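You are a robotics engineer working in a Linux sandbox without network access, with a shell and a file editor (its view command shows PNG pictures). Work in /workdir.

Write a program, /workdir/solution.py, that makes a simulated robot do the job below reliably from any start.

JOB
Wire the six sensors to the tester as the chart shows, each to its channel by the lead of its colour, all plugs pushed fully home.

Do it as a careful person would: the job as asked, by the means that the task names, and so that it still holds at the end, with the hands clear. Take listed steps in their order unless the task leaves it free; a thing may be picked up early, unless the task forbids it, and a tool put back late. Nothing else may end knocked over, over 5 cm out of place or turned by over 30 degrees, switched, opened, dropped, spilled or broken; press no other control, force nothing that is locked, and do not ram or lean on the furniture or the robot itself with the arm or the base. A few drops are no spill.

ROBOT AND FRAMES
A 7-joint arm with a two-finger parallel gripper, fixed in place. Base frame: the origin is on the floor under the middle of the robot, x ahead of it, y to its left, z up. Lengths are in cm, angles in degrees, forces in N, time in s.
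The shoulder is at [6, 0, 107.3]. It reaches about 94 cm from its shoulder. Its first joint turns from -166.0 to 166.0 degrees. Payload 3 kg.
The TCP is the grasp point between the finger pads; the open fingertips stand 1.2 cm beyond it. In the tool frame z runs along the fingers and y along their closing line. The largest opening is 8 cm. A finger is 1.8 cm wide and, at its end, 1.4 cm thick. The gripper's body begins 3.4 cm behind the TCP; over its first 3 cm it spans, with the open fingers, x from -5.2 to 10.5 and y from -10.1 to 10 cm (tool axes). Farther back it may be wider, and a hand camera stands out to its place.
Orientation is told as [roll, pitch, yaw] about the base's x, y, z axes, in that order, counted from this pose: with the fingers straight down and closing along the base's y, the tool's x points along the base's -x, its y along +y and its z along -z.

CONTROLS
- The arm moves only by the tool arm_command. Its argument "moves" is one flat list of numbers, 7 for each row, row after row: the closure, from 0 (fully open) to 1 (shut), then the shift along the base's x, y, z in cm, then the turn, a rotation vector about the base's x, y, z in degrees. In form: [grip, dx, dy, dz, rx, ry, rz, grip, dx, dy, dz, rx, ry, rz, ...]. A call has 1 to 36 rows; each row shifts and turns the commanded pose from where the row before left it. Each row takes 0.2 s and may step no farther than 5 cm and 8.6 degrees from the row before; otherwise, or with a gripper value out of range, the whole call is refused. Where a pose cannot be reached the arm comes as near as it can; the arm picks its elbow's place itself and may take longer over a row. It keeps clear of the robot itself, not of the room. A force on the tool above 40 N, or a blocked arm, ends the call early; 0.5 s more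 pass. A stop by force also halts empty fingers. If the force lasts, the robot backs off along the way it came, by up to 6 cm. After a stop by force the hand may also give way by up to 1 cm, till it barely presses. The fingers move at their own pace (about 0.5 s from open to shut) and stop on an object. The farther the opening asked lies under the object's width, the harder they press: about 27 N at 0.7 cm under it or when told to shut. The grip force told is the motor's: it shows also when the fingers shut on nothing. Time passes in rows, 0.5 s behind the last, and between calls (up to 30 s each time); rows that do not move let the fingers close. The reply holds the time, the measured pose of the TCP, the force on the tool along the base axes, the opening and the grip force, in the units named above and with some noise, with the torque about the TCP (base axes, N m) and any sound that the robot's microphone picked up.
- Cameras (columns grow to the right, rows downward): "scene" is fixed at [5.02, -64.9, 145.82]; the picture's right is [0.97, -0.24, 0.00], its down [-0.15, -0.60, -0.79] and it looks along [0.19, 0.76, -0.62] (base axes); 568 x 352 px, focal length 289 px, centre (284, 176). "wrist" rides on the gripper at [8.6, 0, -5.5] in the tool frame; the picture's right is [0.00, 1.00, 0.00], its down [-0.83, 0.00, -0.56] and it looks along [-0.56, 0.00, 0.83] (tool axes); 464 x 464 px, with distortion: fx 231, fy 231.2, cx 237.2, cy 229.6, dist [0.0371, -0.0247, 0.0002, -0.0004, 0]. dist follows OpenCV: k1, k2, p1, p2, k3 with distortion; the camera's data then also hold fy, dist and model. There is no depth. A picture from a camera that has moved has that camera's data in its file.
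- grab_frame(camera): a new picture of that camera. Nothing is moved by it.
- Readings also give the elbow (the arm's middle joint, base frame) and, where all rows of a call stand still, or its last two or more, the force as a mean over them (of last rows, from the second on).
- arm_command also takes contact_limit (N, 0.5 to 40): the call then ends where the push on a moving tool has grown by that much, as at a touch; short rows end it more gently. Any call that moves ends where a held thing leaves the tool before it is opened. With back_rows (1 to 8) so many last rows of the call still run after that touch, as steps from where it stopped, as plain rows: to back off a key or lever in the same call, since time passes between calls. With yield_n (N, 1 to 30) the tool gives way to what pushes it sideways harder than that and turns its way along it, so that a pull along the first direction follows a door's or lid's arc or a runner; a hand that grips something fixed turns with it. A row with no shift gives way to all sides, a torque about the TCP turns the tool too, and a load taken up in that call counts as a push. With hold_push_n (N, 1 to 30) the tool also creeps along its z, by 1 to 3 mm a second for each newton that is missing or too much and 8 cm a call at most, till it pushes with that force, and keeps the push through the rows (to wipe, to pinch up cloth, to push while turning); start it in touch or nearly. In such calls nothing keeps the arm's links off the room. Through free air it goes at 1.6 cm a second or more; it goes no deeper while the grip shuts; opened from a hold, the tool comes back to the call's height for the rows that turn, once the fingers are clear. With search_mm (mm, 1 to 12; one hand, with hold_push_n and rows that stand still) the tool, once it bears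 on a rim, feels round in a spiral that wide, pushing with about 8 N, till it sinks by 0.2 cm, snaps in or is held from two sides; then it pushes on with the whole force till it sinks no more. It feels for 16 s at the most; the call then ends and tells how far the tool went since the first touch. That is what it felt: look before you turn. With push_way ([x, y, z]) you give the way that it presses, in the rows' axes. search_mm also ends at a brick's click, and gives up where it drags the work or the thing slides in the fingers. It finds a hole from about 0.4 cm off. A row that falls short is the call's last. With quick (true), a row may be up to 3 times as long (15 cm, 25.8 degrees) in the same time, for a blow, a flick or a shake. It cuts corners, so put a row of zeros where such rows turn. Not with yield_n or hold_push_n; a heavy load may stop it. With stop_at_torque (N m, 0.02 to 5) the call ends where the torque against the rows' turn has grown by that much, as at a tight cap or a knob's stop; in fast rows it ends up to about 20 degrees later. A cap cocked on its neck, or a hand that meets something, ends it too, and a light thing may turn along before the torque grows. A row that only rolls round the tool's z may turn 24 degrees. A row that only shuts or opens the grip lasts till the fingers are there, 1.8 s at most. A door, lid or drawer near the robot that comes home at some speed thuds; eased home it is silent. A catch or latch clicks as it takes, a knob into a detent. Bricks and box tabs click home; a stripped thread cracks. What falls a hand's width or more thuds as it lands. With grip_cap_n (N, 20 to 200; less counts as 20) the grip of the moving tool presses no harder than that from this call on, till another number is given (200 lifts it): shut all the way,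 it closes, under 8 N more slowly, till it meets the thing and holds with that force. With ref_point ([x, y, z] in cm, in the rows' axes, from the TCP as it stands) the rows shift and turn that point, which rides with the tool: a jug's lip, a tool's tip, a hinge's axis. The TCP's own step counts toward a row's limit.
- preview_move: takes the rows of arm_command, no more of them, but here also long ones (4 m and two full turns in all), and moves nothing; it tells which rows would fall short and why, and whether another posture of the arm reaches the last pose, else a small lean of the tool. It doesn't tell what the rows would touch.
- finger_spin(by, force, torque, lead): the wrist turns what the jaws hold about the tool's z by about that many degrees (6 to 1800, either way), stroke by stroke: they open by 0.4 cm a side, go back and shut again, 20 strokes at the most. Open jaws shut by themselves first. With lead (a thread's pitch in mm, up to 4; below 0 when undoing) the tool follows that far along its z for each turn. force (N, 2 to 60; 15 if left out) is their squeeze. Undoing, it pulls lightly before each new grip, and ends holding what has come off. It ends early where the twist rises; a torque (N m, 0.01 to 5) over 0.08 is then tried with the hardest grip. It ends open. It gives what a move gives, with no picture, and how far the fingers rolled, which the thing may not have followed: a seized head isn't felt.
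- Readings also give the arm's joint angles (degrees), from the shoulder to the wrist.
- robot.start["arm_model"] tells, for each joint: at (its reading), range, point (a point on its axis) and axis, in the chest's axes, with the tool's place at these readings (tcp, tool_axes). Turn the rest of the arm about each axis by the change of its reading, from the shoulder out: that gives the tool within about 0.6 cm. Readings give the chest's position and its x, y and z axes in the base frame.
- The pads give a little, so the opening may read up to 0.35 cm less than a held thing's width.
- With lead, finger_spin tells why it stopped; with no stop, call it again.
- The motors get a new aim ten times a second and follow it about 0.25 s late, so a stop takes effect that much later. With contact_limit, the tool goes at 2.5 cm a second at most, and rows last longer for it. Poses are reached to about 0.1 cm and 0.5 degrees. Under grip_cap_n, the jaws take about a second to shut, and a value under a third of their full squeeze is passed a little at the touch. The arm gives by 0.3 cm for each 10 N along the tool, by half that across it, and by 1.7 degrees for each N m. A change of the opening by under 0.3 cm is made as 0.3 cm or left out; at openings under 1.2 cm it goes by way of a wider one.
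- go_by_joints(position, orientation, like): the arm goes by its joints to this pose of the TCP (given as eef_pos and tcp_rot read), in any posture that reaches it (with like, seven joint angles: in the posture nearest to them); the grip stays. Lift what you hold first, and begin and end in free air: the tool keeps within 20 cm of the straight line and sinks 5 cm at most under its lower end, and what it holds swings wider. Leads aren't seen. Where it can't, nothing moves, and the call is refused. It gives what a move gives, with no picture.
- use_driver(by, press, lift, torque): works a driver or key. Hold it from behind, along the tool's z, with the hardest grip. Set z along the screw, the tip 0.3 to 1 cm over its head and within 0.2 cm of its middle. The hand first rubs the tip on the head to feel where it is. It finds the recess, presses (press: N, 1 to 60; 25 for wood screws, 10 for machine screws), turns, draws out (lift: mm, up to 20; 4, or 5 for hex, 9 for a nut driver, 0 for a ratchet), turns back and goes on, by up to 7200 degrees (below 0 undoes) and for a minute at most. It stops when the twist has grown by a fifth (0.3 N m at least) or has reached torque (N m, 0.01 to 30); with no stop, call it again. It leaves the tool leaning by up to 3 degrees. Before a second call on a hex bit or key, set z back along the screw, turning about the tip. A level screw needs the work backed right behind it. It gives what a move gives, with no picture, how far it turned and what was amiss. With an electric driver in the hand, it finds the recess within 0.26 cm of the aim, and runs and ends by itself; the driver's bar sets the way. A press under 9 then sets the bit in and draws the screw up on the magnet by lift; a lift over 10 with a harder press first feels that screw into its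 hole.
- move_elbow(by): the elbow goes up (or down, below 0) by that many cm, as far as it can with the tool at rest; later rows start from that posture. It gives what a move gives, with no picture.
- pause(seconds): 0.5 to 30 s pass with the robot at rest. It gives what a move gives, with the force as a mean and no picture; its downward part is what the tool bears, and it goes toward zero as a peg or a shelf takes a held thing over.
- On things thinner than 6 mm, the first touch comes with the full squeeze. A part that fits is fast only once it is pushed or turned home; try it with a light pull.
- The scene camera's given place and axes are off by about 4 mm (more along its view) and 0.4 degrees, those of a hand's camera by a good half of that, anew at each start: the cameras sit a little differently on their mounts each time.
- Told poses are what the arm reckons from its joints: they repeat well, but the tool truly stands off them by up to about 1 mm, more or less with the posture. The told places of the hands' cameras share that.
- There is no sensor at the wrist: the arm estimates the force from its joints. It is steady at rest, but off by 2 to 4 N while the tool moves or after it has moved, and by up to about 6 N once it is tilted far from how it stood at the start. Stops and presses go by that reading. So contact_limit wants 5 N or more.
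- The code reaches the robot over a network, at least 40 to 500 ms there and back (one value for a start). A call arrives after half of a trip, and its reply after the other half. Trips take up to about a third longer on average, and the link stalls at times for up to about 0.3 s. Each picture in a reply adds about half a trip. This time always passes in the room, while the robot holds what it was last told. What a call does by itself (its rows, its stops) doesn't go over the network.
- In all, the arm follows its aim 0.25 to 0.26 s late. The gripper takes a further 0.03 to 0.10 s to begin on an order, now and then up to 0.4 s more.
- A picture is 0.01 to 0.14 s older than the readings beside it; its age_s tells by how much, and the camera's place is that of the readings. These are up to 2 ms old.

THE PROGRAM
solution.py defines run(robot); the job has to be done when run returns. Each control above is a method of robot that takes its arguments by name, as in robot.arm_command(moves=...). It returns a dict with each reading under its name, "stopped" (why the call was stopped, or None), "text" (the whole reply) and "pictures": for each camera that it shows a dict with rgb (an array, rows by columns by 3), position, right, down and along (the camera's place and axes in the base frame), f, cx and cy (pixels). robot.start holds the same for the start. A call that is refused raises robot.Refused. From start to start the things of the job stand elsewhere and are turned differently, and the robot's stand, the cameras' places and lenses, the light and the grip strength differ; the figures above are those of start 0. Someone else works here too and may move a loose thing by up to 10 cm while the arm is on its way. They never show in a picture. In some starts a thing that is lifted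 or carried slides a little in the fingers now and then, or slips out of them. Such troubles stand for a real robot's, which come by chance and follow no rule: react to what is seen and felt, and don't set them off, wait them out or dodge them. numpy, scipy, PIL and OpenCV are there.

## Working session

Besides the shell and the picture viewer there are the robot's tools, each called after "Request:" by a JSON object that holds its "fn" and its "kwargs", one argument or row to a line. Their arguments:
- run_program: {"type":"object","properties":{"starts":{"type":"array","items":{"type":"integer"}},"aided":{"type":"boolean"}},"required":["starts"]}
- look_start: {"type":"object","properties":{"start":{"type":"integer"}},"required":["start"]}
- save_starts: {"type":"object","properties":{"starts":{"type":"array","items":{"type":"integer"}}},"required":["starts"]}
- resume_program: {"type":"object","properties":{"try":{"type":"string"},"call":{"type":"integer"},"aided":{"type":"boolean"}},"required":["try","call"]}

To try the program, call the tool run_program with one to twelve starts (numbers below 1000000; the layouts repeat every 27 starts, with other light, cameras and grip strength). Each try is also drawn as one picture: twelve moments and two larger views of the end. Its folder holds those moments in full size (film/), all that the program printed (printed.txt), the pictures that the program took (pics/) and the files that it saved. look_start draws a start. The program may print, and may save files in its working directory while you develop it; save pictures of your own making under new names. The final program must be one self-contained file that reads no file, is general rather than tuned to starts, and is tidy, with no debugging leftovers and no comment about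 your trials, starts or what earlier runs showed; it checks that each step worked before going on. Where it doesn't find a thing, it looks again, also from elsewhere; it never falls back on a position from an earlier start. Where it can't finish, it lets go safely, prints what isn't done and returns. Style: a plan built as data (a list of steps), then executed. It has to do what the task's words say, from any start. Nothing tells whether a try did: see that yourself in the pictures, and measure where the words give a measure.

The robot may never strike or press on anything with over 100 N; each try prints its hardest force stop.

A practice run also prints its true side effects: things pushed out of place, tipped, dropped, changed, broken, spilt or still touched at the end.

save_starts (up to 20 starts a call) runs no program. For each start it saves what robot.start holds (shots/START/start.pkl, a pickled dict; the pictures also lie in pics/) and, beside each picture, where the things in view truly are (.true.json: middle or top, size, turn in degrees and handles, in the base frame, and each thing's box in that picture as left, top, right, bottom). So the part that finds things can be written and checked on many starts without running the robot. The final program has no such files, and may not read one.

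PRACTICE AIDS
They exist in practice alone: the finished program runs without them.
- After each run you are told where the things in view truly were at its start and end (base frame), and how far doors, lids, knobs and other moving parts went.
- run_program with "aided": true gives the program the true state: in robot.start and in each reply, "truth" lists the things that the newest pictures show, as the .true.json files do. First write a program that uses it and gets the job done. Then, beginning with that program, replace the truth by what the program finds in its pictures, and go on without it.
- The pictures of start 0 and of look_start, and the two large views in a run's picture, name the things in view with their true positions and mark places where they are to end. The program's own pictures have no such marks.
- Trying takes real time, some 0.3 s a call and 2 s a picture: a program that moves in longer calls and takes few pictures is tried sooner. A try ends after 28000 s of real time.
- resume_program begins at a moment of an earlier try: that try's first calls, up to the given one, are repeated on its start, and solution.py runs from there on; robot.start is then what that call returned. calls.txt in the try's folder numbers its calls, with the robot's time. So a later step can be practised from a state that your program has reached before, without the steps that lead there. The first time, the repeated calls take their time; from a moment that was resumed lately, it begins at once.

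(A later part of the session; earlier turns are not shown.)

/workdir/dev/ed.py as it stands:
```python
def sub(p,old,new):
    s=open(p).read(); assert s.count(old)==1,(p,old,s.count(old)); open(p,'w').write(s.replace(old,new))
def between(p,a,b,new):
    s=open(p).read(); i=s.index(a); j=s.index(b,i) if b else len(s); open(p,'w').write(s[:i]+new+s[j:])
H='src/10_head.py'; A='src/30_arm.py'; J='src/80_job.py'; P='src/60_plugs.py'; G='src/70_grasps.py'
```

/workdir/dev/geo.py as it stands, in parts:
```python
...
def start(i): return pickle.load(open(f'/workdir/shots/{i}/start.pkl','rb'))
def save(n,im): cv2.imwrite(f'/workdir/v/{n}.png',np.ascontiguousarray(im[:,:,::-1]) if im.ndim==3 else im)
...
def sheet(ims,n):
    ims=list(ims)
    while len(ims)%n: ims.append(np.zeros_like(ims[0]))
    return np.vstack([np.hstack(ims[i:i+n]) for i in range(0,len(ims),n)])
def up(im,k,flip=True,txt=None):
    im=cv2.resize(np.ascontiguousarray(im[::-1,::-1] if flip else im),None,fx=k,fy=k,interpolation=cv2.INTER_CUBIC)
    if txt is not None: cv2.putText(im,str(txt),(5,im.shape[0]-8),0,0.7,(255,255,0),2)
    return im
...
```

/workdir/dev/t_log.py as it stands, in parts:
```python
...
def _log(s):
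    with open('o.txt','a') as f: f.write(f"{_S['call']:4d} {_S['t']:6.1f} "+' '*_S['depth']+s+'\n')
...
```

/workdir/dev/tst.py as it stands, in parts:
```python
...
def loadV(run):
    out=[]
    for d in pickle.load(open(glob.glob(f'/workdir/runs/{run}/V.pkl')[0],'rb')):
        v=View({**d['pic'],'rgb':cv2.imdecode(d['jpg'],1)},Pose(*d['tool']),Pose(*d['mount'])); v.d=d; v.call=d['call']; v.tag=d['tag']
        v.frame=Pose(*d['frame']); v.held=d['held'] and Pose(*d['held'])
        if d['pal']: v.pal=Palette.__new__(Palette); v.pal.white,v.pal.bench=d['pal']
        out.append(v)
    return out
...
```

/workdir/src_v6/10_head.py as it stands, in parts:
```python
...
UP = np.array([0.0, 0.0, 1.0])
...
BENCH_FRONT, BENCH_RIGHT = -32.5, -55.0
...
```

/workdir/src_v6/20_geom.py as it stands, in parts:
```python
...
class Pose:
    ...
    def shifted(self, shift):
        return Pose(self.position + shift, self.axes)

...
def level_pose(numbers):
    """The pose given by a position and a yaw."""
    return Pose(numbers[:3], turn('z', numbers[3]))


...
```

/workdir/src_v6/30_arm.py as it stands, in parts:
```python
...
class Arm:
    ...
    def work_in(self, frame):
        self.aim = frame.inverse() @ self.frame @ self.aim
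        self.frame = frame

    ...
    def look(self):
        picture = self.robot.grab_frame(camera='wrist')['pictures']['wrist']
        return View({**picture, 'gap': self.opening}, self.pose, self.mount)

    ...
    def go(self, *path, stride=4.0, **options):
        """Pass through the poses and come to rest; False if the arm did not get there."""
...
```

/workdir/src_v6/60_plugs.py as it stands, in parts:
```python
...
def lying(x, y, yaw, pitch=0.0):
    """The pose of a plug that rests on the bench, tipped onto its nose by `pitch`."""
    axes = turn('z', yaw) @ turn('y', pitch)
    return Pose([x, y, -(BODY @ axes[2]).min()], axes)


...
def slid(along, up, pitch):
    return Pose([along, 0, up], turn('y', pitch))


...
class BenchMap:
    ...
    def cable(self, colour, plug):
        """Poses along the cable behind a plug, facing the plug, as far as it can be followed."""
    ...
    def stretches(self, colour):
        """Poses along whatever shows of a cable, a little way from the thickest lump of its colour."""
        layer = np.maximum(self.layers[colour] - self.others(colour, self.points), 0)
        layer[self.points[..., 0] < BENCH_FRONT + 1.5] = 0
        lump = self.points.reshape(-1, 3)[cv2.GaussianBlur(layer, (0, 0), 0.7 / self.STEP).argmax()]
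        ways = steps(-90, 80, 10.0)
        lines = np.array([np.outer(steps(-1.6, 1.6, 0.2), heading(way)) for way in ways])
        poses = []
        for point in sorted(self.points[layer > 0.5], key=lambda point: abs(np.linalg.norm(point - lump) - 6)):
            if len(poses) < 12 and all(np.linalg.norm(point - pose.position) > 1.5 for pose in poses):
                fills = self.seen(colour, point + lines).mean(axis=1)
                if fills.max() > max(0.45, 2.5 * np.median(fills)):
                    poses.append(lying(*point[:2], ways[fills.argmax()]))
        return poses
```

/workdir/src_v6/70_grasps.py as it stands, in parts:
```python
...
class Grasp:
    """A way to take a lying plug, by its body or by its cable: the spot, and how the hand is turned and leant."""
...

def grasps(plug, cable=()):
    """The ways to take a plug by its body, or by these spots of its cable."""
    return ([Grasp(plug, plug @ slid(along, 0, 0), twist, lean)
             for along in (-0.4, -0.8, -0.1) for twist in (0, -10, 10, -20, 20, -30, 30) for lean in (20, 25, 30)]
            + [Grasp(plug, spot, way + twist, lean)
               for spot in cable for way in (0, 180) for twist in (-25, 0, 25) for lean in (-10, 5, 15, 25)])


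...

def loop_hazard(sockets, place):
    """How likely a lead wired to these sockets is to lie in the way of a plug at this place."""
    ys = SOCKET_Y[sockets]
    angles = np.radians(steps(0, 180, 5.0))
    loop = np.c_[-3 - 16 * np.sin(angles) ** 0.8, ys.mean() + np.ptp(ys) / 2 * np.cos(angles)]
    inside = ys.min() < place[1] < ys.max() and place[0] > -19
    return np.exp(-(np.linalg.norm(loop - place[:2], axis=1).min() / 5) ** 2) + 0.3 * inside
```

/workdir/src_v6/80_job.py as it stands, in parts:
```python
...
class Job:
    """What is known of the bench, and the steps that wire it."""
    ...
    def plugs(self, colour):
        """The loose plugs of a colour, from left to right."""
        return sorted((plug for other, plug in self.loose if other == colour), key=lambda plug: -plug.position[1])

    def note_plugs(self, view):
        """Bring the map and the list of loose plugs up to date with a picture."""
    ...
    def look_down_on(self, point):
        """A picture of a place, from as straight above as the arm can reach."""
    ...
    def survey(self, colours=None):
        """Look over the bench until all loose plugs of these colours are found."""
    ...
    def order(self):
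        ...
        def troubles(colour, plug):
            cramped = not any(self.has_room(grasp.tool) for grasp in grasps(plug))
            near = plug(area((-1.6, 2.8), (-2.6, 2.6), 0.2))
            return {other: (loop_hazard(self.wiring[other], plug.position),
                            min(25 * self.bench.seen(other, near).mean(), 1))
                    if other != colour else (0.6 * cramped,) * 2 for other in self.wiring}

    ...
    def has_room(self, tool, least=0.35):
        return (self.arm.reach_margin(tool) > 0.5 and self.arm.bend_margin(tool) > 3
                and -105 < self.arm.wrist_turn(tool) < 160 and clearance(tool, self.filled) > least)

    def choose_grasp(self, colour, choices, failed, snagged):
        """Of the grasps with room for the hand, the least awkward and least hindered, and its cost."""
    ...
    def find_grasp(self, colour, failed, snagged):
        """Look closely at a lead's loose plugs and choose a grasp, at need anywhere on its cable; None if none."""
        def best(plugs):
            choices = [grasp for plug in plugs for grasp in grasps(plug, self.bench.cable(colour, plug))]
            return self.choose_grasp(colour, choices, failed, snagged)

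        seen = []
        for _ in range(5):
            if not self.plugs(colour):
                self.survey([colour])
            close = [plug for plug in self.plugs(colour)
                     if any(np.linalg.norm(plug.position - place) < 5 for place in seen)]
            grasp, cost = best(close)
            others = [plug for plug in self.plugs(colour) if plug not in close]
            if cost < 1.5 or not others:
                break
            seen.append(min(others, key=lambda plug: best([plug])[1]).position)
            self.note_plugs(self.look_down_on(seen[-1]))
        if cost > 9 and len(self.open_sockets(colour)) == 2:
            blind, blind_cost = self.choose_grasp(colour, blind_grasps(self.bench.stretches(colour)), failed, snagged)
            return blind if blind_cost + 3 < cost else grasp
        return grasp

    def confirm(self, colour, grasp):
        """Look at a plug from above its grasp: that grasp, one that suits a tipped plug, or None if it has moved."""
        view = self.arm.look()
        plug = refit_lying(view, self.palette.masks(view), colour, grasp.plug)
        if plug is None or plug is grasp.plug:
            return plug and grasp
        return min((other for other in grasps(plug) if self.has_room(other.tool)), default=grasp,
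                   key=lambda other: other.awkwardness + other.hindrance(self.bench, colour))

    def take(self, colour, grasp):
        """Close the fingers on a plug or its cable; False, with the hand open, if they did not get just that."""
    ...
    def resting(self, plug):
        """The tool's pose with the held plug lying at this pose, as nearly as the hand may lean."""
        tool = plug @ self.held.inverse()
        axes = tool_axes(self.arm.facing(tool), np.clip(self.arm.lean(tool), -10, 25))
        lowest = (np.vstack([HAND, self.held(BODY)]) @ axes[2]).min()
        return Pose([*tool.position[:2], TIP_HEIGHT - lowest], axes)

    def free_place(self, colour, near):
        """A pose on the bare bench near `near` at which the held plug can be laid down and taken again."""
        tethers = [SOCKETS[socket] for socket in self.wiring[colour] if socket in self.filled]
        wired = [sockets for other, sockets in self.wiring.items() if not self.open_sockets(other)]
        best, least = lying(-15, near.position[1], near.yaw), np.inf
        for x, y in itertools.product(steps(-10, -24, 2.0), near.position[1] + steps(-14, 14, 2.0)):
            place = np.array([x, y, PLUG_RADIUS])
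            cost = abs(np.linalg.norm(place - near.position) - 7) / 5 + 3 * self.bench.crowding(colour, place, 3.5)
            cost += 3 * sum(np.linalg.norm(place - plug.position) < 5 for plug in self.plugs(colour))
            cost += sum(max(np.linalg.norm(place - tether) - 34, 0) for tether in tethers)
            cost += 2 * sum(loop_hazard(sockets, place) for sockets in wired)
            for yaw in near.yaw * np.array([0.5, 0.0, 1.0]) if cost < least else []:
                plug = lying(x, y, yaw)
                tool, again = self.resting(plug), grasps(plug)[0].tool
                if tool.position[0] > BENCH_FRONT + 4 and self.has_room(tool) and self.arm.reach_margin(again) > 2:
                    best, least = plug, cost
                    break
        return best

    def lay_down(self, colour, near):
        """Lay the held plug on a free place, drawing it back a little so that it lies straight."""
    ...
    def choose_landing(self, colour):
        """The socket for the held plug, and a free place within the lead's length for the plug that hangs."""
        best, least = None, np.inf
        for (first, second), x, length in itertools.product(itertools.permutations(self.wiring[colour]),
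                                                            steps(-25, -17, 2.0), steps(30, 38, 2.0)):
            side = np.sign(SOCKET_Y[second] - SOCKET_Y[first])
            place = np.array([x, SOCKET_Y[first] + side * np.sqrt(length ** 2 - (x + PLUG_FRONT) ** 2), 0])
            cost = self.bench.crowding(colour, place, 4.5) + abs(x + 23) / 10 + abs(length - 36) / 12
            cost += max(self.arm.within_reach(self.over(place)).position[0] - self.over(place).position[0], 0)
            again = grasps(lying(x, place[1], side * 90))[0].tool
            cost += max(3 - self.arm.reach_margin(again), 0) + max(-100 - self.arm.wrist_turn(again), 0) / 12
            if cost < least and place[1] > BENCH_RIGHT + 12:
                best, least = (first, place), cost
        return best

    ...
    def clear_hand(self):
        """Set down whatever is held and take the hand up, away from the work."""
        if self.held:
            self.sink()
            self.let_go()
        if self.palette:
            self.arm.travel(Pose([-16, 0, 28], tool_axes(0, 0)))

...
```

```bash
cd /workdir; python3 - <<'E'
exec(open('dev/ed.py').read())
between(G,'def grasps(','def loop_hazard(','''def body_grasps(plug):
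    """The ways to take a plug by its body, the plainest first."""
    return [Grasp(plug, plug @ slid(along, 0, 0), twist, lean)
            for along in (-0.4, -0.8, -0.1) for twist in (0, -10, 10, -20, 20, -30, 30) for lean in (20, 25, 30)]


def cable_grasps(plug, spots):
    """The ways to take a plug by these spots of its cable, squarely or, where the hand lacks room, aslant."""
    return [Grasp(plug, spot, way + twist, lean) for spot in spots for way in (0, 180)
            for twist in (0, -25, 25, -45, 45, -60, 60) for lean in (-10, 5, 15, 25)]


def blind_grasps(stretches):
    """The ways to shift a lead by these stretches of its cable, each with a plug imagined just ahead of it."""
    for rank, spot in enumerate(stretches):
        for grasp in cable_grasps(spot @ slid(4, 0, 0), [spot]):
            grasp.awkwardness += 3 + rank / 10
            yield grasp


''')
sub(P,"""a little way from the thickest lump of its colour.""","""those a little way from the thickest lump of its colour first.""")
sub(P,"if len(poses) < 12 and all(","if len(poses) < 36 and all(")
sub(J,"for grasp in grasps(plug))\n            near","for grasp in body_grasps(plug))\n            near")
sub(J,"""            choices = [grasp for plug in plugs for grasp in grasps(plug, self.bench.cable(colour, plug))]
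""","""            choices = [grasp for plug in plugs
                       for grasp in body_grasps(plug) + cable_grasps(plug, self.bench.cable(colour, plug))]
""")
sub(J,"return blind if blind_cost + 3 < cost else grasp","return blind if blind_cost < cost else grasp")
sub(J,"for other in grasps(plug) if","for other in body_grasps(plug) if")
sub(J,"self.resting(plug), grasps(plug)[0].tool","self.resting(plug), body_grasps(plug)[0].tool")
sub(J,"again = grasps(lying(","again = body_grasps(lying(")
E
grep -n "grasps(" src/*.py | cut -c1-140; awk 'length>120{print FILENAME": "FNR}' src/*.py
grep -n grab_frame runs/024_start67501/calls.txt | sed -n '16p;60,61p'
cat > /tmp/body.py <<'E'
job.survey()
for colour,tw,lean in [('white',60,25),('white',-60,15),('white',45,25),('orange',-60,25),('orange',60,5),('purple',-45,15),('purple',60,25),('white',-60,25),('white',60,15),('orange',45,5)]:
    job.note_plugs(job.look_down_on(job.plugs(colour)[0].position-[3,0,0]))
    if not job.plugs(colour): job.survey([colour])
    ch=[Grasp(p,s,tw,lean) for p in job.plugs(colour) for s in job.bench.cable(colour,p)]
    g,c=job.choose_grasp(colour,ch,[],False)
    _log(f'{colour} {tw} {lean}')
    if g and job.take(colour,g):
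        arm.go(arm.aim.shifted(5*UP)); arm.look(); _log(f'gap {arm.opening}')
        job.lay_down(colour,g.plug)
job.clear_hand()
E
dev/rp 024_start67501 "{}" /tmp/body.py 30; sed -n '26,34p' runs/024_start67501/calls.txt
```

```text
src/70_grasps.py:60:def body_grasps(plug):
src/70_grasps.py:66:def cable_grasps(plug, spots):
src/70_grasps.py:72:def blind_grasps(stretches):
src/70_grasps.py:75:        for grasp in cable_grasps(spot @ slid(4, 0, 0), [spot]):
src/80_job.py:118:            cramped = not any(self.has_room(grasp.tool) for grasp in body_grasps(plug))
src/80_job.py:156:                       for grasp in body_grasps(plug) + cable_grasps(plug, self.bench.cable(colour, plug))]
src/80_job.py:172:            blind, blind_cost = self.choose_grasp(colour, blind_grasps(self.bench.stretches(colour)), failed, snagged)
src/80_job.py:182:        return min((other for other in body_grasps(plug) if self.has_room(other.tool)), default=grasp,
src/80_job.py:227:                tool, again = self.resting(plug), body_grasps(plug)[0].tool
src/80_job.py:305:            again = body_grasps(lying(x, place[1], side * 90))[0].tool
35:35 70.7 s grab_frame
237:237 745.9 s grab_frame
239:239 748.9 s grab_frame
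26 53.3 s arm_command
27 53.7 s grab_frame
28 57.8 s arm_command
29 58.2 s grab_frame
30 60.8 s arm_command
31 63.6 s go_by_joints
32 66.5 s arm_command
33 66.9 s grab_frame
34 70.2 s arm_command
```

Request:
{"fn": "resume_program", "kwargs": {
  "try": "024_start67501",
  "call": 29,
  "aided": true
}}

```text
start 67501: the program ran to its end; ended at 369 s after 123 calls; force stops 0; side effects: none; picture: runs/025_start67501/film.png
truly, at the start (base frame, cm): yellow lead middle [57.4, 40.6, 74.4]; yellow plug middle [69.8, 40.2, 74.7], turned -107.0 degrees; yellow plug middle [67.8, 33.6, 74.7], turned -108.0 degrees; blue lead middle [60.0, 47.1, 74.4]; blue plug middle [68.3, 56.2, 74.7], turned -60.0 degrees; blue plug middle [72.2, 50.4, 74.7], turned -60.0 degrees; red lead middle [55.8, 10.5, 74.5]; red plug middle [68.2, 9.1, 74.7], turned -117.0 degrees; red plug middle [65.0, 2.9, 74.7], turned -117.0 degrees; purple lead middle [50.1, 21.5, 74.3]; purple plug middle [62.3, 18.9, 74.7], turned -119.0 degrees; purple plug middle [58.9, 12.7, 74.7], turned -119.0 degrees; white lead middle [57.8, -26.1, 74.3]; white plug middle [69.2, -21.0, 74.7], turned -82.0 degrees; white plug middle [70.1, -27.9, 74.7], turned -82.0 degrees; orange lead middle [45.8, 6.9, 74.3]
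truly, at the end (base frame, cm): yellow lead middle [57.4, 40.6, 74.4]; yellow plug middle [69.8, 40.2, 74.7], turned -107.0 degrees; yellow plug middle [67.8, 33.6, 74.7], turned -108.0 degrees; blue lead middle [60.0, 47.1, 74.4]; blue plug middle [72.2, 50.4, 74.7], turned -60.0 degrees; red lead middle [55.8, 10.4, 74.6]; red plug middle [68.2, 9.1, 74.7], turned -116.0 degrees; red plug middle [65.0, 2.9, 74.7], turned -115.0 degrees; purple lead middle [51.1, 23.7, 74.3]; purple plug middle [64.7, 24.9, 74.7], turned -104.0 degrees; purple plug middle [58.9, 12.7, 74.7], turned -122.0 degrees; white lead middle [50.7, -28.9, 74.3]; white plug middle [60.0, -22.4, 74.7], turned -82.0 degrees; white plug middle [64.6, -32.9, 74.7], turned -101.0 degrees; orange lead middle [46.8, -0.7, 74.3]; orange plug middle [59.9, 6.9, 74.7], turned -78.0 degrees
```

```bash
cd /workdir; dev/lg 025_start67501 0 999 | grep -v -E 'lay_down|go_by|survey'; cd dev; python3 - <<'E'
from tst import *
V=[v for v in loadV('025_start67501') if v.picture['gap']<1]
save('a',sheet([up(v.rgb[20:330,60:400],0.9,txt=v.call) for v in V],5))
E
```

```text
41 white 60 25
41 take(white,G(P(-5.17,-34.03 y7) -4.1 c12.8 y69 l25))
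44  * take T(-9.17,-34.62,2.31 y69 l25) F[-0.6,-0.8,0.0] gap 2.76 g0  touch
47 take -> False
51 white -60 15
51 take(white,G(P(-4.18,-40.93 y6) -5.7 c12.1 y-52 l15))
55  * take T(-9.77,-41.80,1.55 y-52 l15) F[0.8,-0.7,0.6] gap 0.34 g11
57 gap 0.34
57  free_place(white,P(-4.18,-40.93 y6)) -> P(-10.00,-44.93 y3)
63 white 45 25
63 take(white,G(P(-4.77,-34.20 y6) -5.7 c10.3 y48 l25))
67  * take T(-10.47,-34.83,1.62 y48 l25) F[-1.1,-1.8,0.1] gap 0.22 g34
69 gap 0.22
69  free_place(white,P(-4.77,-34.20 y6)) -> P(-10.00,-30.20 y3)
77 orange -60 25
77 take(orange,G(P(-18.60,-13.55 y-22) -5.7 c12.8 y-82 l25))
81  * take T(-23.91,-11.52,1.65 y-82 l25) F[2.0,0.3,0.6] gap 0.19 g34
83 gap 0.19
83  free_place(orange,P(-18.60,-13.55 y-22)) -> P(-14.00,-19.55 y-11)
91 orange 60 5
91 take(orange,G(P(-13.69,-19.15 y-10) -5.7 c11.5 y48 l5))
94  * take T(-19.30,-18.45,1.65 y48 l5) F[-0.4,0.4,4.2] gap 2.79 g0  touch
96  * take T(-19.31,-18.45,1.71 y48 l5) F[-0.3,-0.2,1.2] gap 0.00 g10
98 take -> False
100 purple -45 15
100 take(purple,G(P(-12.06,5.92 y-29) -5.7 c9.6 y-73 l15))
104  * take T(-17.03,8.68,1.59 y-73 l15) F[0.2,0.5,0.0] gap 0.28 g34
106 gap 0.28
106  free_place(purple,P(-12.06,5.92 y-29)) -> P(-10.00,11.92 y-14)
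112 purple 60 25
112 take(purple,G(P(-9.77,11.93 y-16) -4.1 c12.8 y46 l25))
115  * take T(-13.63,13.10,2.35 y46 l25) F[-2.0,-1.2,0.0] gap 2.76 g0  touch
118 take -> False
120 white -60 25
120 take(white,G(P(-9.87,-29.82 y6) -4.1 c12.8 y-50 l25))
123  * take T(-13.96,-30.30,2.20 y-50 l25) F[0.2,-1.7,1.0] gap 2.76 g0  touch
126 take -> False
130 white 60 15
130 take(white,G(P(-9.83,-29.78 y6) -5.7 c12.1 y66 l15))
134  * take T(-15.44,-30.45,1.59 y67 l15) F[-0.5,0.6,0.8] gap 0.19 g33
136 gap 0.19
136  free_place(white,P(-9.83,-29.78 y6)) -> P(-14.00,-35.78 y3)
142 orange 45 5
142 take(orange,G(P(-12.38,-19.20 y-6) -5.6 c9.0 y36 l5))
146  * take T(-17.99,-18.87,1.35 y36 l5) F[-0.2,-0.9,0.4] gap 0.25 g34
148 gap 0.25
148  free_place(orange,P(-12.38,-19.20 y-6)) -> P(-18.00,-23.20 y-3)
153 end
```

View /workdir/v/a.png

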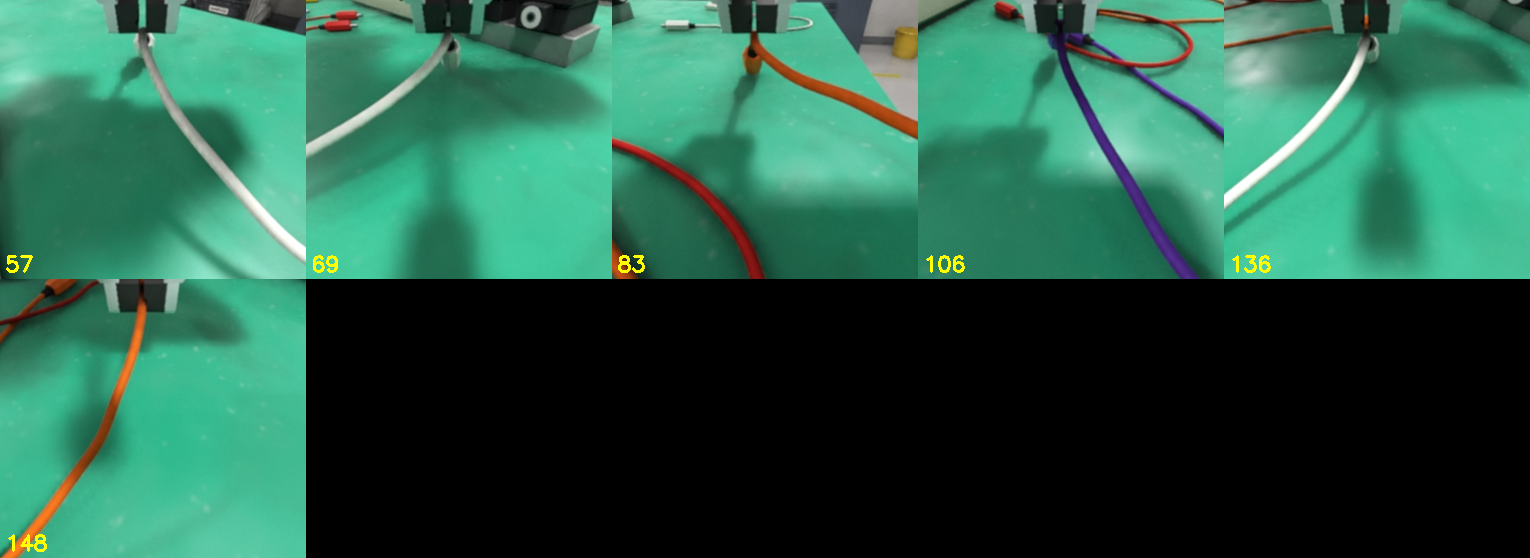

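```bash
cd /workdir; python3 - <<'E'
exec(open('dev/ed.py').read())
between(G,'def cable_grasps(','def blind_grasps(','''def cable_grasps(plug, spots):
    """The ways to take a plug by these spots of its cable: squarely or, away from the plug, also aslant."""
    square = list(itertools.product((0, -25, 25), (-10, 5, 15, 25)))
    aslant = list(itertools.product((-45, 45, -60, 60), (15, 25)))
    return [Grasp(plug, spot, way + twist, lean) for spot in spots for way in (0, 180)
            for twist, lean in square + (aslant if np.linalg.norm(spot.position - plug.position) > 5 else [])]


''')
sub(G,"spot @ slid(4, 0, 0)","spot @ slid(5.5, 0, 0)")
E
cd dev; cat > cover.py <<'E'
from tst import *
import sys
from multiprocessing import Pool
st=pickle.load(open('/workdir/shots/21/start.pkl','rb'))
class R: start=st
def one(a):
    frame,x,y=a
    job=Job(R); job.arm.work_in(level_pose(frame)); job.filled={s:'x' for s in range(12)}
    out=''
    for yaw in range(-180,180,30):
        p=lying(x,y,yaw); cab=[p@slid(-2.5-1.6*k,0,0) for k in range(1,9)]
        if (cab[-1].position[0]>-0.5 and abs(cab[-1].position[1])<37): out+=' '; continue
        ok=lambda G:any(g.spot.position[0]>BENCH_FRONT+0.5 and job.has_room(g.tool) for g in G)
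        out+='b' if ok(body_grasps(p)) else 'c' if ok(cable_grasps(p,cab)) else 'X'
    return out
for frame in ([79.6,3,74,0],[46.3,59.6,74,45]):
    xs=(-2,-4,-6,-8,-11,-20,-30); ys=(48,40,28,14,0,-28,-42,-50)
    with Pool(4) as P: r=P.map(one,[(frame,x,y) for x in xs for y in ys])
    print(frame,'yaw -180..150'); print('   ',*[f'{y:^12}' for y in ys])
    for i,x in enumerate(xs): print(f'{x:3}',*r[i*len(ys):(i+1)*len(ys)])
E
time OMP_NUM_THREADS=1 python3 cover.py
```

```text
[79.6, 3, 74, 0] yaw -180..150
         48           40           28           14           0           -28          -42          -50     
 -2 XXXXXccccc X XXXXcbbccX     XXcccccX      XcccccX      XcccccX      XccccccX  X  XccbbbcXX XX bbbbcXXXX
 -4 XXXXXcbbbc X XXXcbbbbcX     XccccccX      XcccccX      XcccccX      XccccccX  c  ccbbbbccX XX bbbbbcXXX
 -6 XXXXcbbbbb X XXXcbbbbcc     XccbbbcX      XcbbbcX      XcbbbcX      XcbbbccX  c  ccbbbbbcc cc bbbbbcccX
 -8 XXXXcbbbbb X cXccbbbbbc     ccbbbbcc      cbbbbbc      cbbbbbc      ccbbbbcc  c  bcbbbbbcc cc bbbbbbccc
-11 ccccbbbbbbbc cccbbbbbbbb    ccbbbbbbc    ccbbbbbcc    ccbbbbbcc    cbbbbbbcc  c bbbbbbbbbc cbbbbbbbbccc
-20 bccbbbbbbbbb bbcbbbbbbbbb bbcbbbbbbbbb bccbbbbbbbbb bcbbbbbbbbbb cbbbbbbbbbbb cbbbbbbbbbbb cbbbbbbbbbbc
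-30 bbccbbbbbbbb bbcbbbbbbbbb bbcbbbbbbbbb bbcbbbbbbbbb bcbbbbbbbbbb cbbbbbbbbbbb cbbbbbbbbbbc bbbbbbbbbbbc
[46.3, 59.6, 74, 45] yaw -180..150
         48           40           28           14           0           -28          -42          -50     
 -2 XXXXXXcccX X XXXXXccccX     XXcccccX      XcccccX      XcccccX      XccccccX  c  cccbbbbbc cb bbbbbbbcc
 -4 XXXXXXcccX X XXXXXccccX     XXcccccX      XcccccX      XcccccX      Xccccccc  c  ccbbbbbbc cb bbbbbbbcc
 -6 XXXXXXcccc X XXXXcbbbcc     XccbbbcX      XcbbbcX      XcbbbcX      Xcbbbccc  c  ccbbbbbbc cb bbbbbbbbc
 -8 XXXXXccccc X XXXXcbbbbc     ccbbbbcc      cbbbbbc      cbbbbbc      ccbbbbcc  c  bcbbbbbbc cb bbbbbbbbb
-11 XXXXXcbbbbcX ccccbbbbbbb    ccbbbbbbc    ccbbbbbcc    ccbbbbbcc    cbbbbbbcc  c bbbbbbbbbb cbbbbbbbbbbb
-20 ccccbbbbbbbb bbccbbbbbbbb bbcbbbbbbbbb bbcbbbbbbbbb bccbbbbbbbbb cbbbbbbbbbbb cbbbbbbbbbbb cbbbbbbbbbbb
-30 bbccbbbbbbbb bbbcbbbbbbbb bbccbbbbbbbb bbcbbbbbbbbb bccbbbbbbbbb cbbbbbbbbbbb cbbbbbbbbbbb cbbbbbbbbbbc
real	0m20.008s
user	0m36.650s
sys	0m0.441s
```

```bash
cd /workdir; printf "job.connect('blue')\njob.inspect()\njob.clear_hand()\narm.look()\n" > /tmp/body.py
dev/rp 024_start67501 "{0:'yellow',3:'yellow',4:'purple',9:'purple',8:'white',10:'white',7:'orange',11:'orange',2:'red',6:'red'}" /tmp/body.py 237
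```

```text
(no output)
```

Request:
{"fn": "resume_program", "kwargs": {
  "try": "024_start67501",
  "call": 237,
  "aided": true
}}

```text
start 67501: the program ran to its end; ended at 986 s after 77 calls; force stops 0; side effects: none; picture: runs/026_start67501/film.png
truly, at the start (base frame, cm): yellow lead middle [57.4, 40.6, 74.4]; yellow plug middle [69.8, 40.2, 74.7], turned -107.0 degrees; yellow plug middle [67.8, 33.6, 74.7], turned -108.0 degrees; blue lead middle [60.0, 47.1, 74.4]; blue plug middle [68.3, 56.2, 74.7], turned -60.0 degrees; blue plug middle [72.2, 50.4, 74.7], turned -60.0 degrees; red lead middle [55.8, 10.5, 74.5]; red plug middle [68.2, 9.1, 74.7], turned -117.0 degrees; red plug middle [65.0, 2.9, 74.7], turned -117.0 degrees; purple lead middle [50.1, 21.5, 74.3]; purple plug middle [62.3, 18.9, 74.7], turned -119.0 degrees; purple plug middle [58.9, 12.7, 74.7], turned -119.0 degrees; white lead middle [57.8, -26.1, 74.3]; white plug middle [69.2, -21.0, 74.7], turned -82.0 degrees; white plug middle [70.1, -27.9, 74.7], turned -82.0 degrees; orange lead middle [45.8, 6.9, 74.3]
truly, at the end (base frame, cm): yellow lead middle [63.3, 35.6, 75.4]; yellow plug middle [73.0, 24.0, 78.2], turned -90.0 degrees; yellow plug middle [72.9, 46.1, 78.1], turned 90.0 degrees; blue lead middle [63.0, 26.7, 76.1]; blue plug middle [73.0, 39.5, 78.2], turned -90.0 degrees; blue plug middle [72.9, 15.2, 78.3], turned -90.0 degrees; red lead middle [63.4, 23.5, 75.9]; red plug middle [73.0, 10.8, 78.2], turned -90.0 degrees; red plug middle [73.0, 32.9, 78.2], turned 90.0 degrees; purple lead middle [63.5, 6.0, 75.7]; purple plug middle [73.0, 19.6, 78.2], turned -90.0 degrees; purple plug middle [73.0, -6.9, 78.2], turned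 -91.0 degrees; white lead middle [61.9, -5.4, 75.6]; white plug middle [73.0, 2.0, 78.2], turned -90.0 degrees; white plug middle [72.9, -13.5, 78.2], turned -90.0 degrees; orange lead middle [63.9, -6.8, 75.9]
```

```bash
cd /workdir; dev/lg 026_start67501 0 999 | grep -v -E 'go_by|^[0-9]+ +J'
```

```text
237 connect(blue)
237  survey([blue])
240  survey -> True
244  take(blue,G(P(-6.83,40.19 y82) -15.3 c10.9 y33 l15))
248   * take T(-9.06,25.08,1.50 y33 l15) F[-0.6,-0.7,0.3] gap 0.25 g34
248  lay_down(blue,P(-6.83,40.19 y82))
248   free_place(blue,P(-6.83,40.19 y82)) -> P(-14.00,42.19 y41)
254  survey([blue])
257  survey -> True
259  take(blue,G(P(-5.99,30.87 y19) -0.4 c1.7 y9 l20))
261   refit_lying(blue,P(-5.99,30.87 y19)) -> P(-5.99,30.87 y19)
264   * take T(-6.35,30.95,1.86 y9 l20) F[1.1,-1.3,7.0] gap 1.33 g34
268  choose_landing(blue) -> [5,[-23.0,31.1,0.0]]
270  * connect T(-18.94,35.18,49.00 y44 l20) F[0.1,-2.1,-1.0] gap 1.30 g34    OOR
273  insert(blue,5)
274    fit_held [[0.38,0.14,6.04],0.75]
274   measure_hold(blue,5) -> True
276    * push T(-2.96,2.18,4.88 y-0 l26) F[0.2,-0.8,-2.1] gap 1.30 g34  touch
277   push(5) -> False
277   withdraw(5)
280    fit_held [[0.1,-0.0,-1.06],0.76]
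280   measure_hold(blue,5) -> True
282   * insert T(-2.83,2.18,5.72 y-0 l23 r-3) F[-7.7,-1.8,-0.5] gap 1.30 g33   [0.48, -0.03, 0.75]
283    * push T(-2.50,2.10,5.46 y-0 l25) F[0.1,-1.3,-1.6] gap 1.30 g34 snap touch
284   push(5) -> True
288   fit_seated(blue,5) -> -0.28
290  take(blue,G(P(-21.59,28.21 y86) -0.4 c0.0 y86 l20))
292   refit_lying(blue,P(-21.59,28.21 y86)) -> P(-21.59,28.21 y86)
295   * take T(-21.59,27.87,1.62 y86 l20) F[0.2,0.3,0.1] gap 1.30 g34
296  insert(blue,1)
297    fit_held [[0.02,-0.06,1.05],0.84]
297   measure_hold(blue,1) -> True
299    * push T(-1.69,26.46,5.10 y0 l21) F[-1.8,-0.0,-0.2] gap 1.30 g34 snap touch
300   push(1) -> True
304   fit_seated(blue,1) -> -0.15
304 connect -> True
304 inspect()
306   fit_seated(yellow,0) -> -0.09
306   fit_seated(blue,1) -> -0.13
306   fit_seated(red,2) -> -0.19
308   fit_seated(yellow,3) -> -0.25
308   fit_seated(purple,4) -> -0.23
308   fit_seated(blue,5) -> -0.24
310   fit_seated(red,6) -> -0.26
310   fit_seated(orange,7) -> -0.27
310   fit_seated(white,8) -> -0.23
312   fit_seated(purple,9) -> -0.27
312   fit_seated(white,10) -> -0.31
312   fit_seated(orange,11) -> -0.26
312 inspect -> True
314 end
```

View /workdir/v/fin024.png

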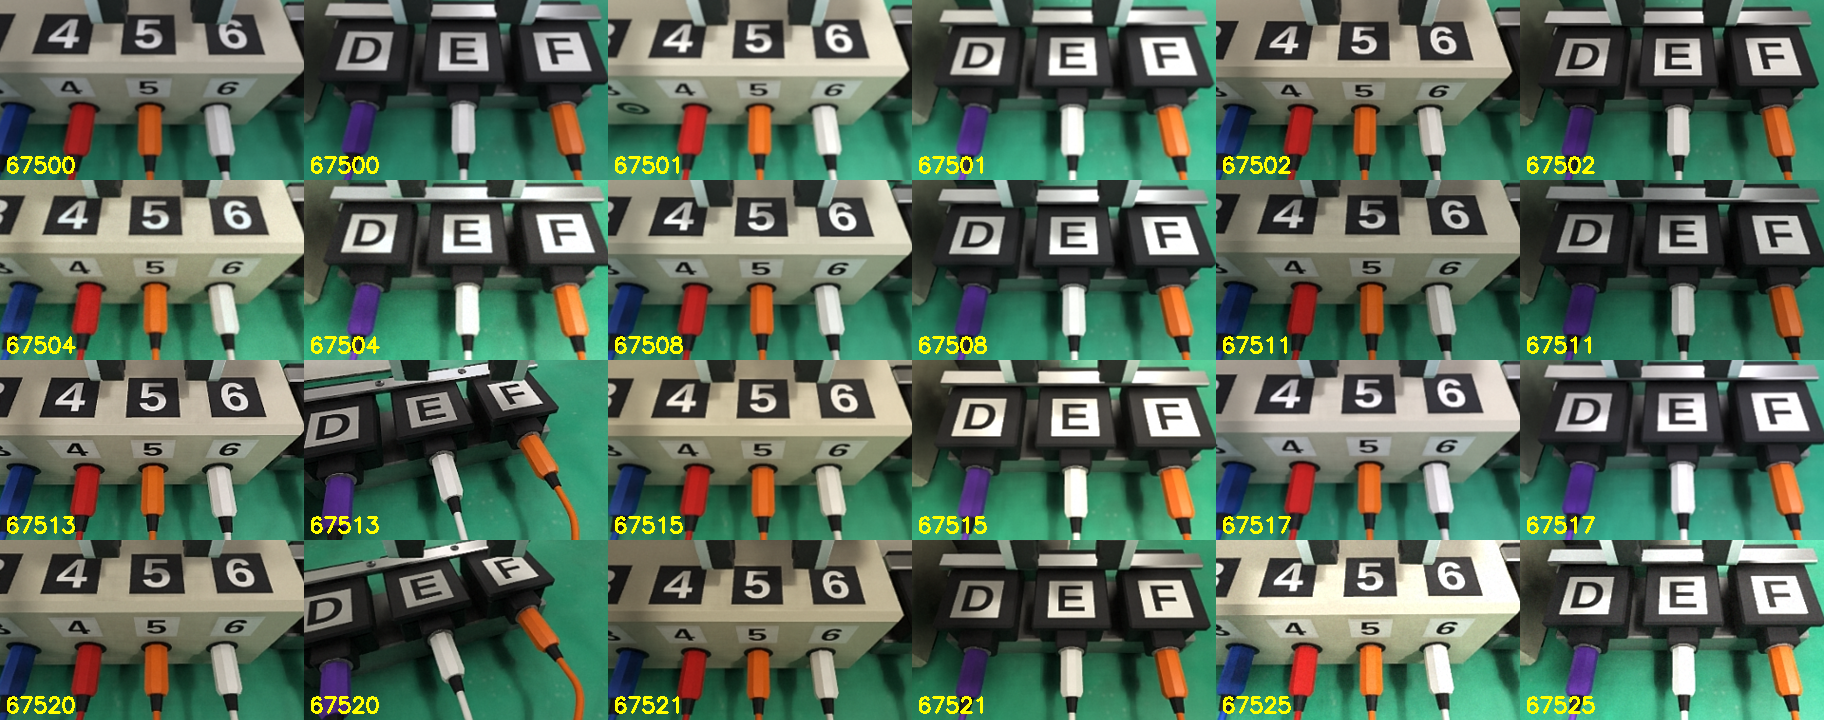

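```bash
cd /workdir; dev/mk; cp -r src src_v7; python3 -c "print(81000%27)"
```

```text
0
```

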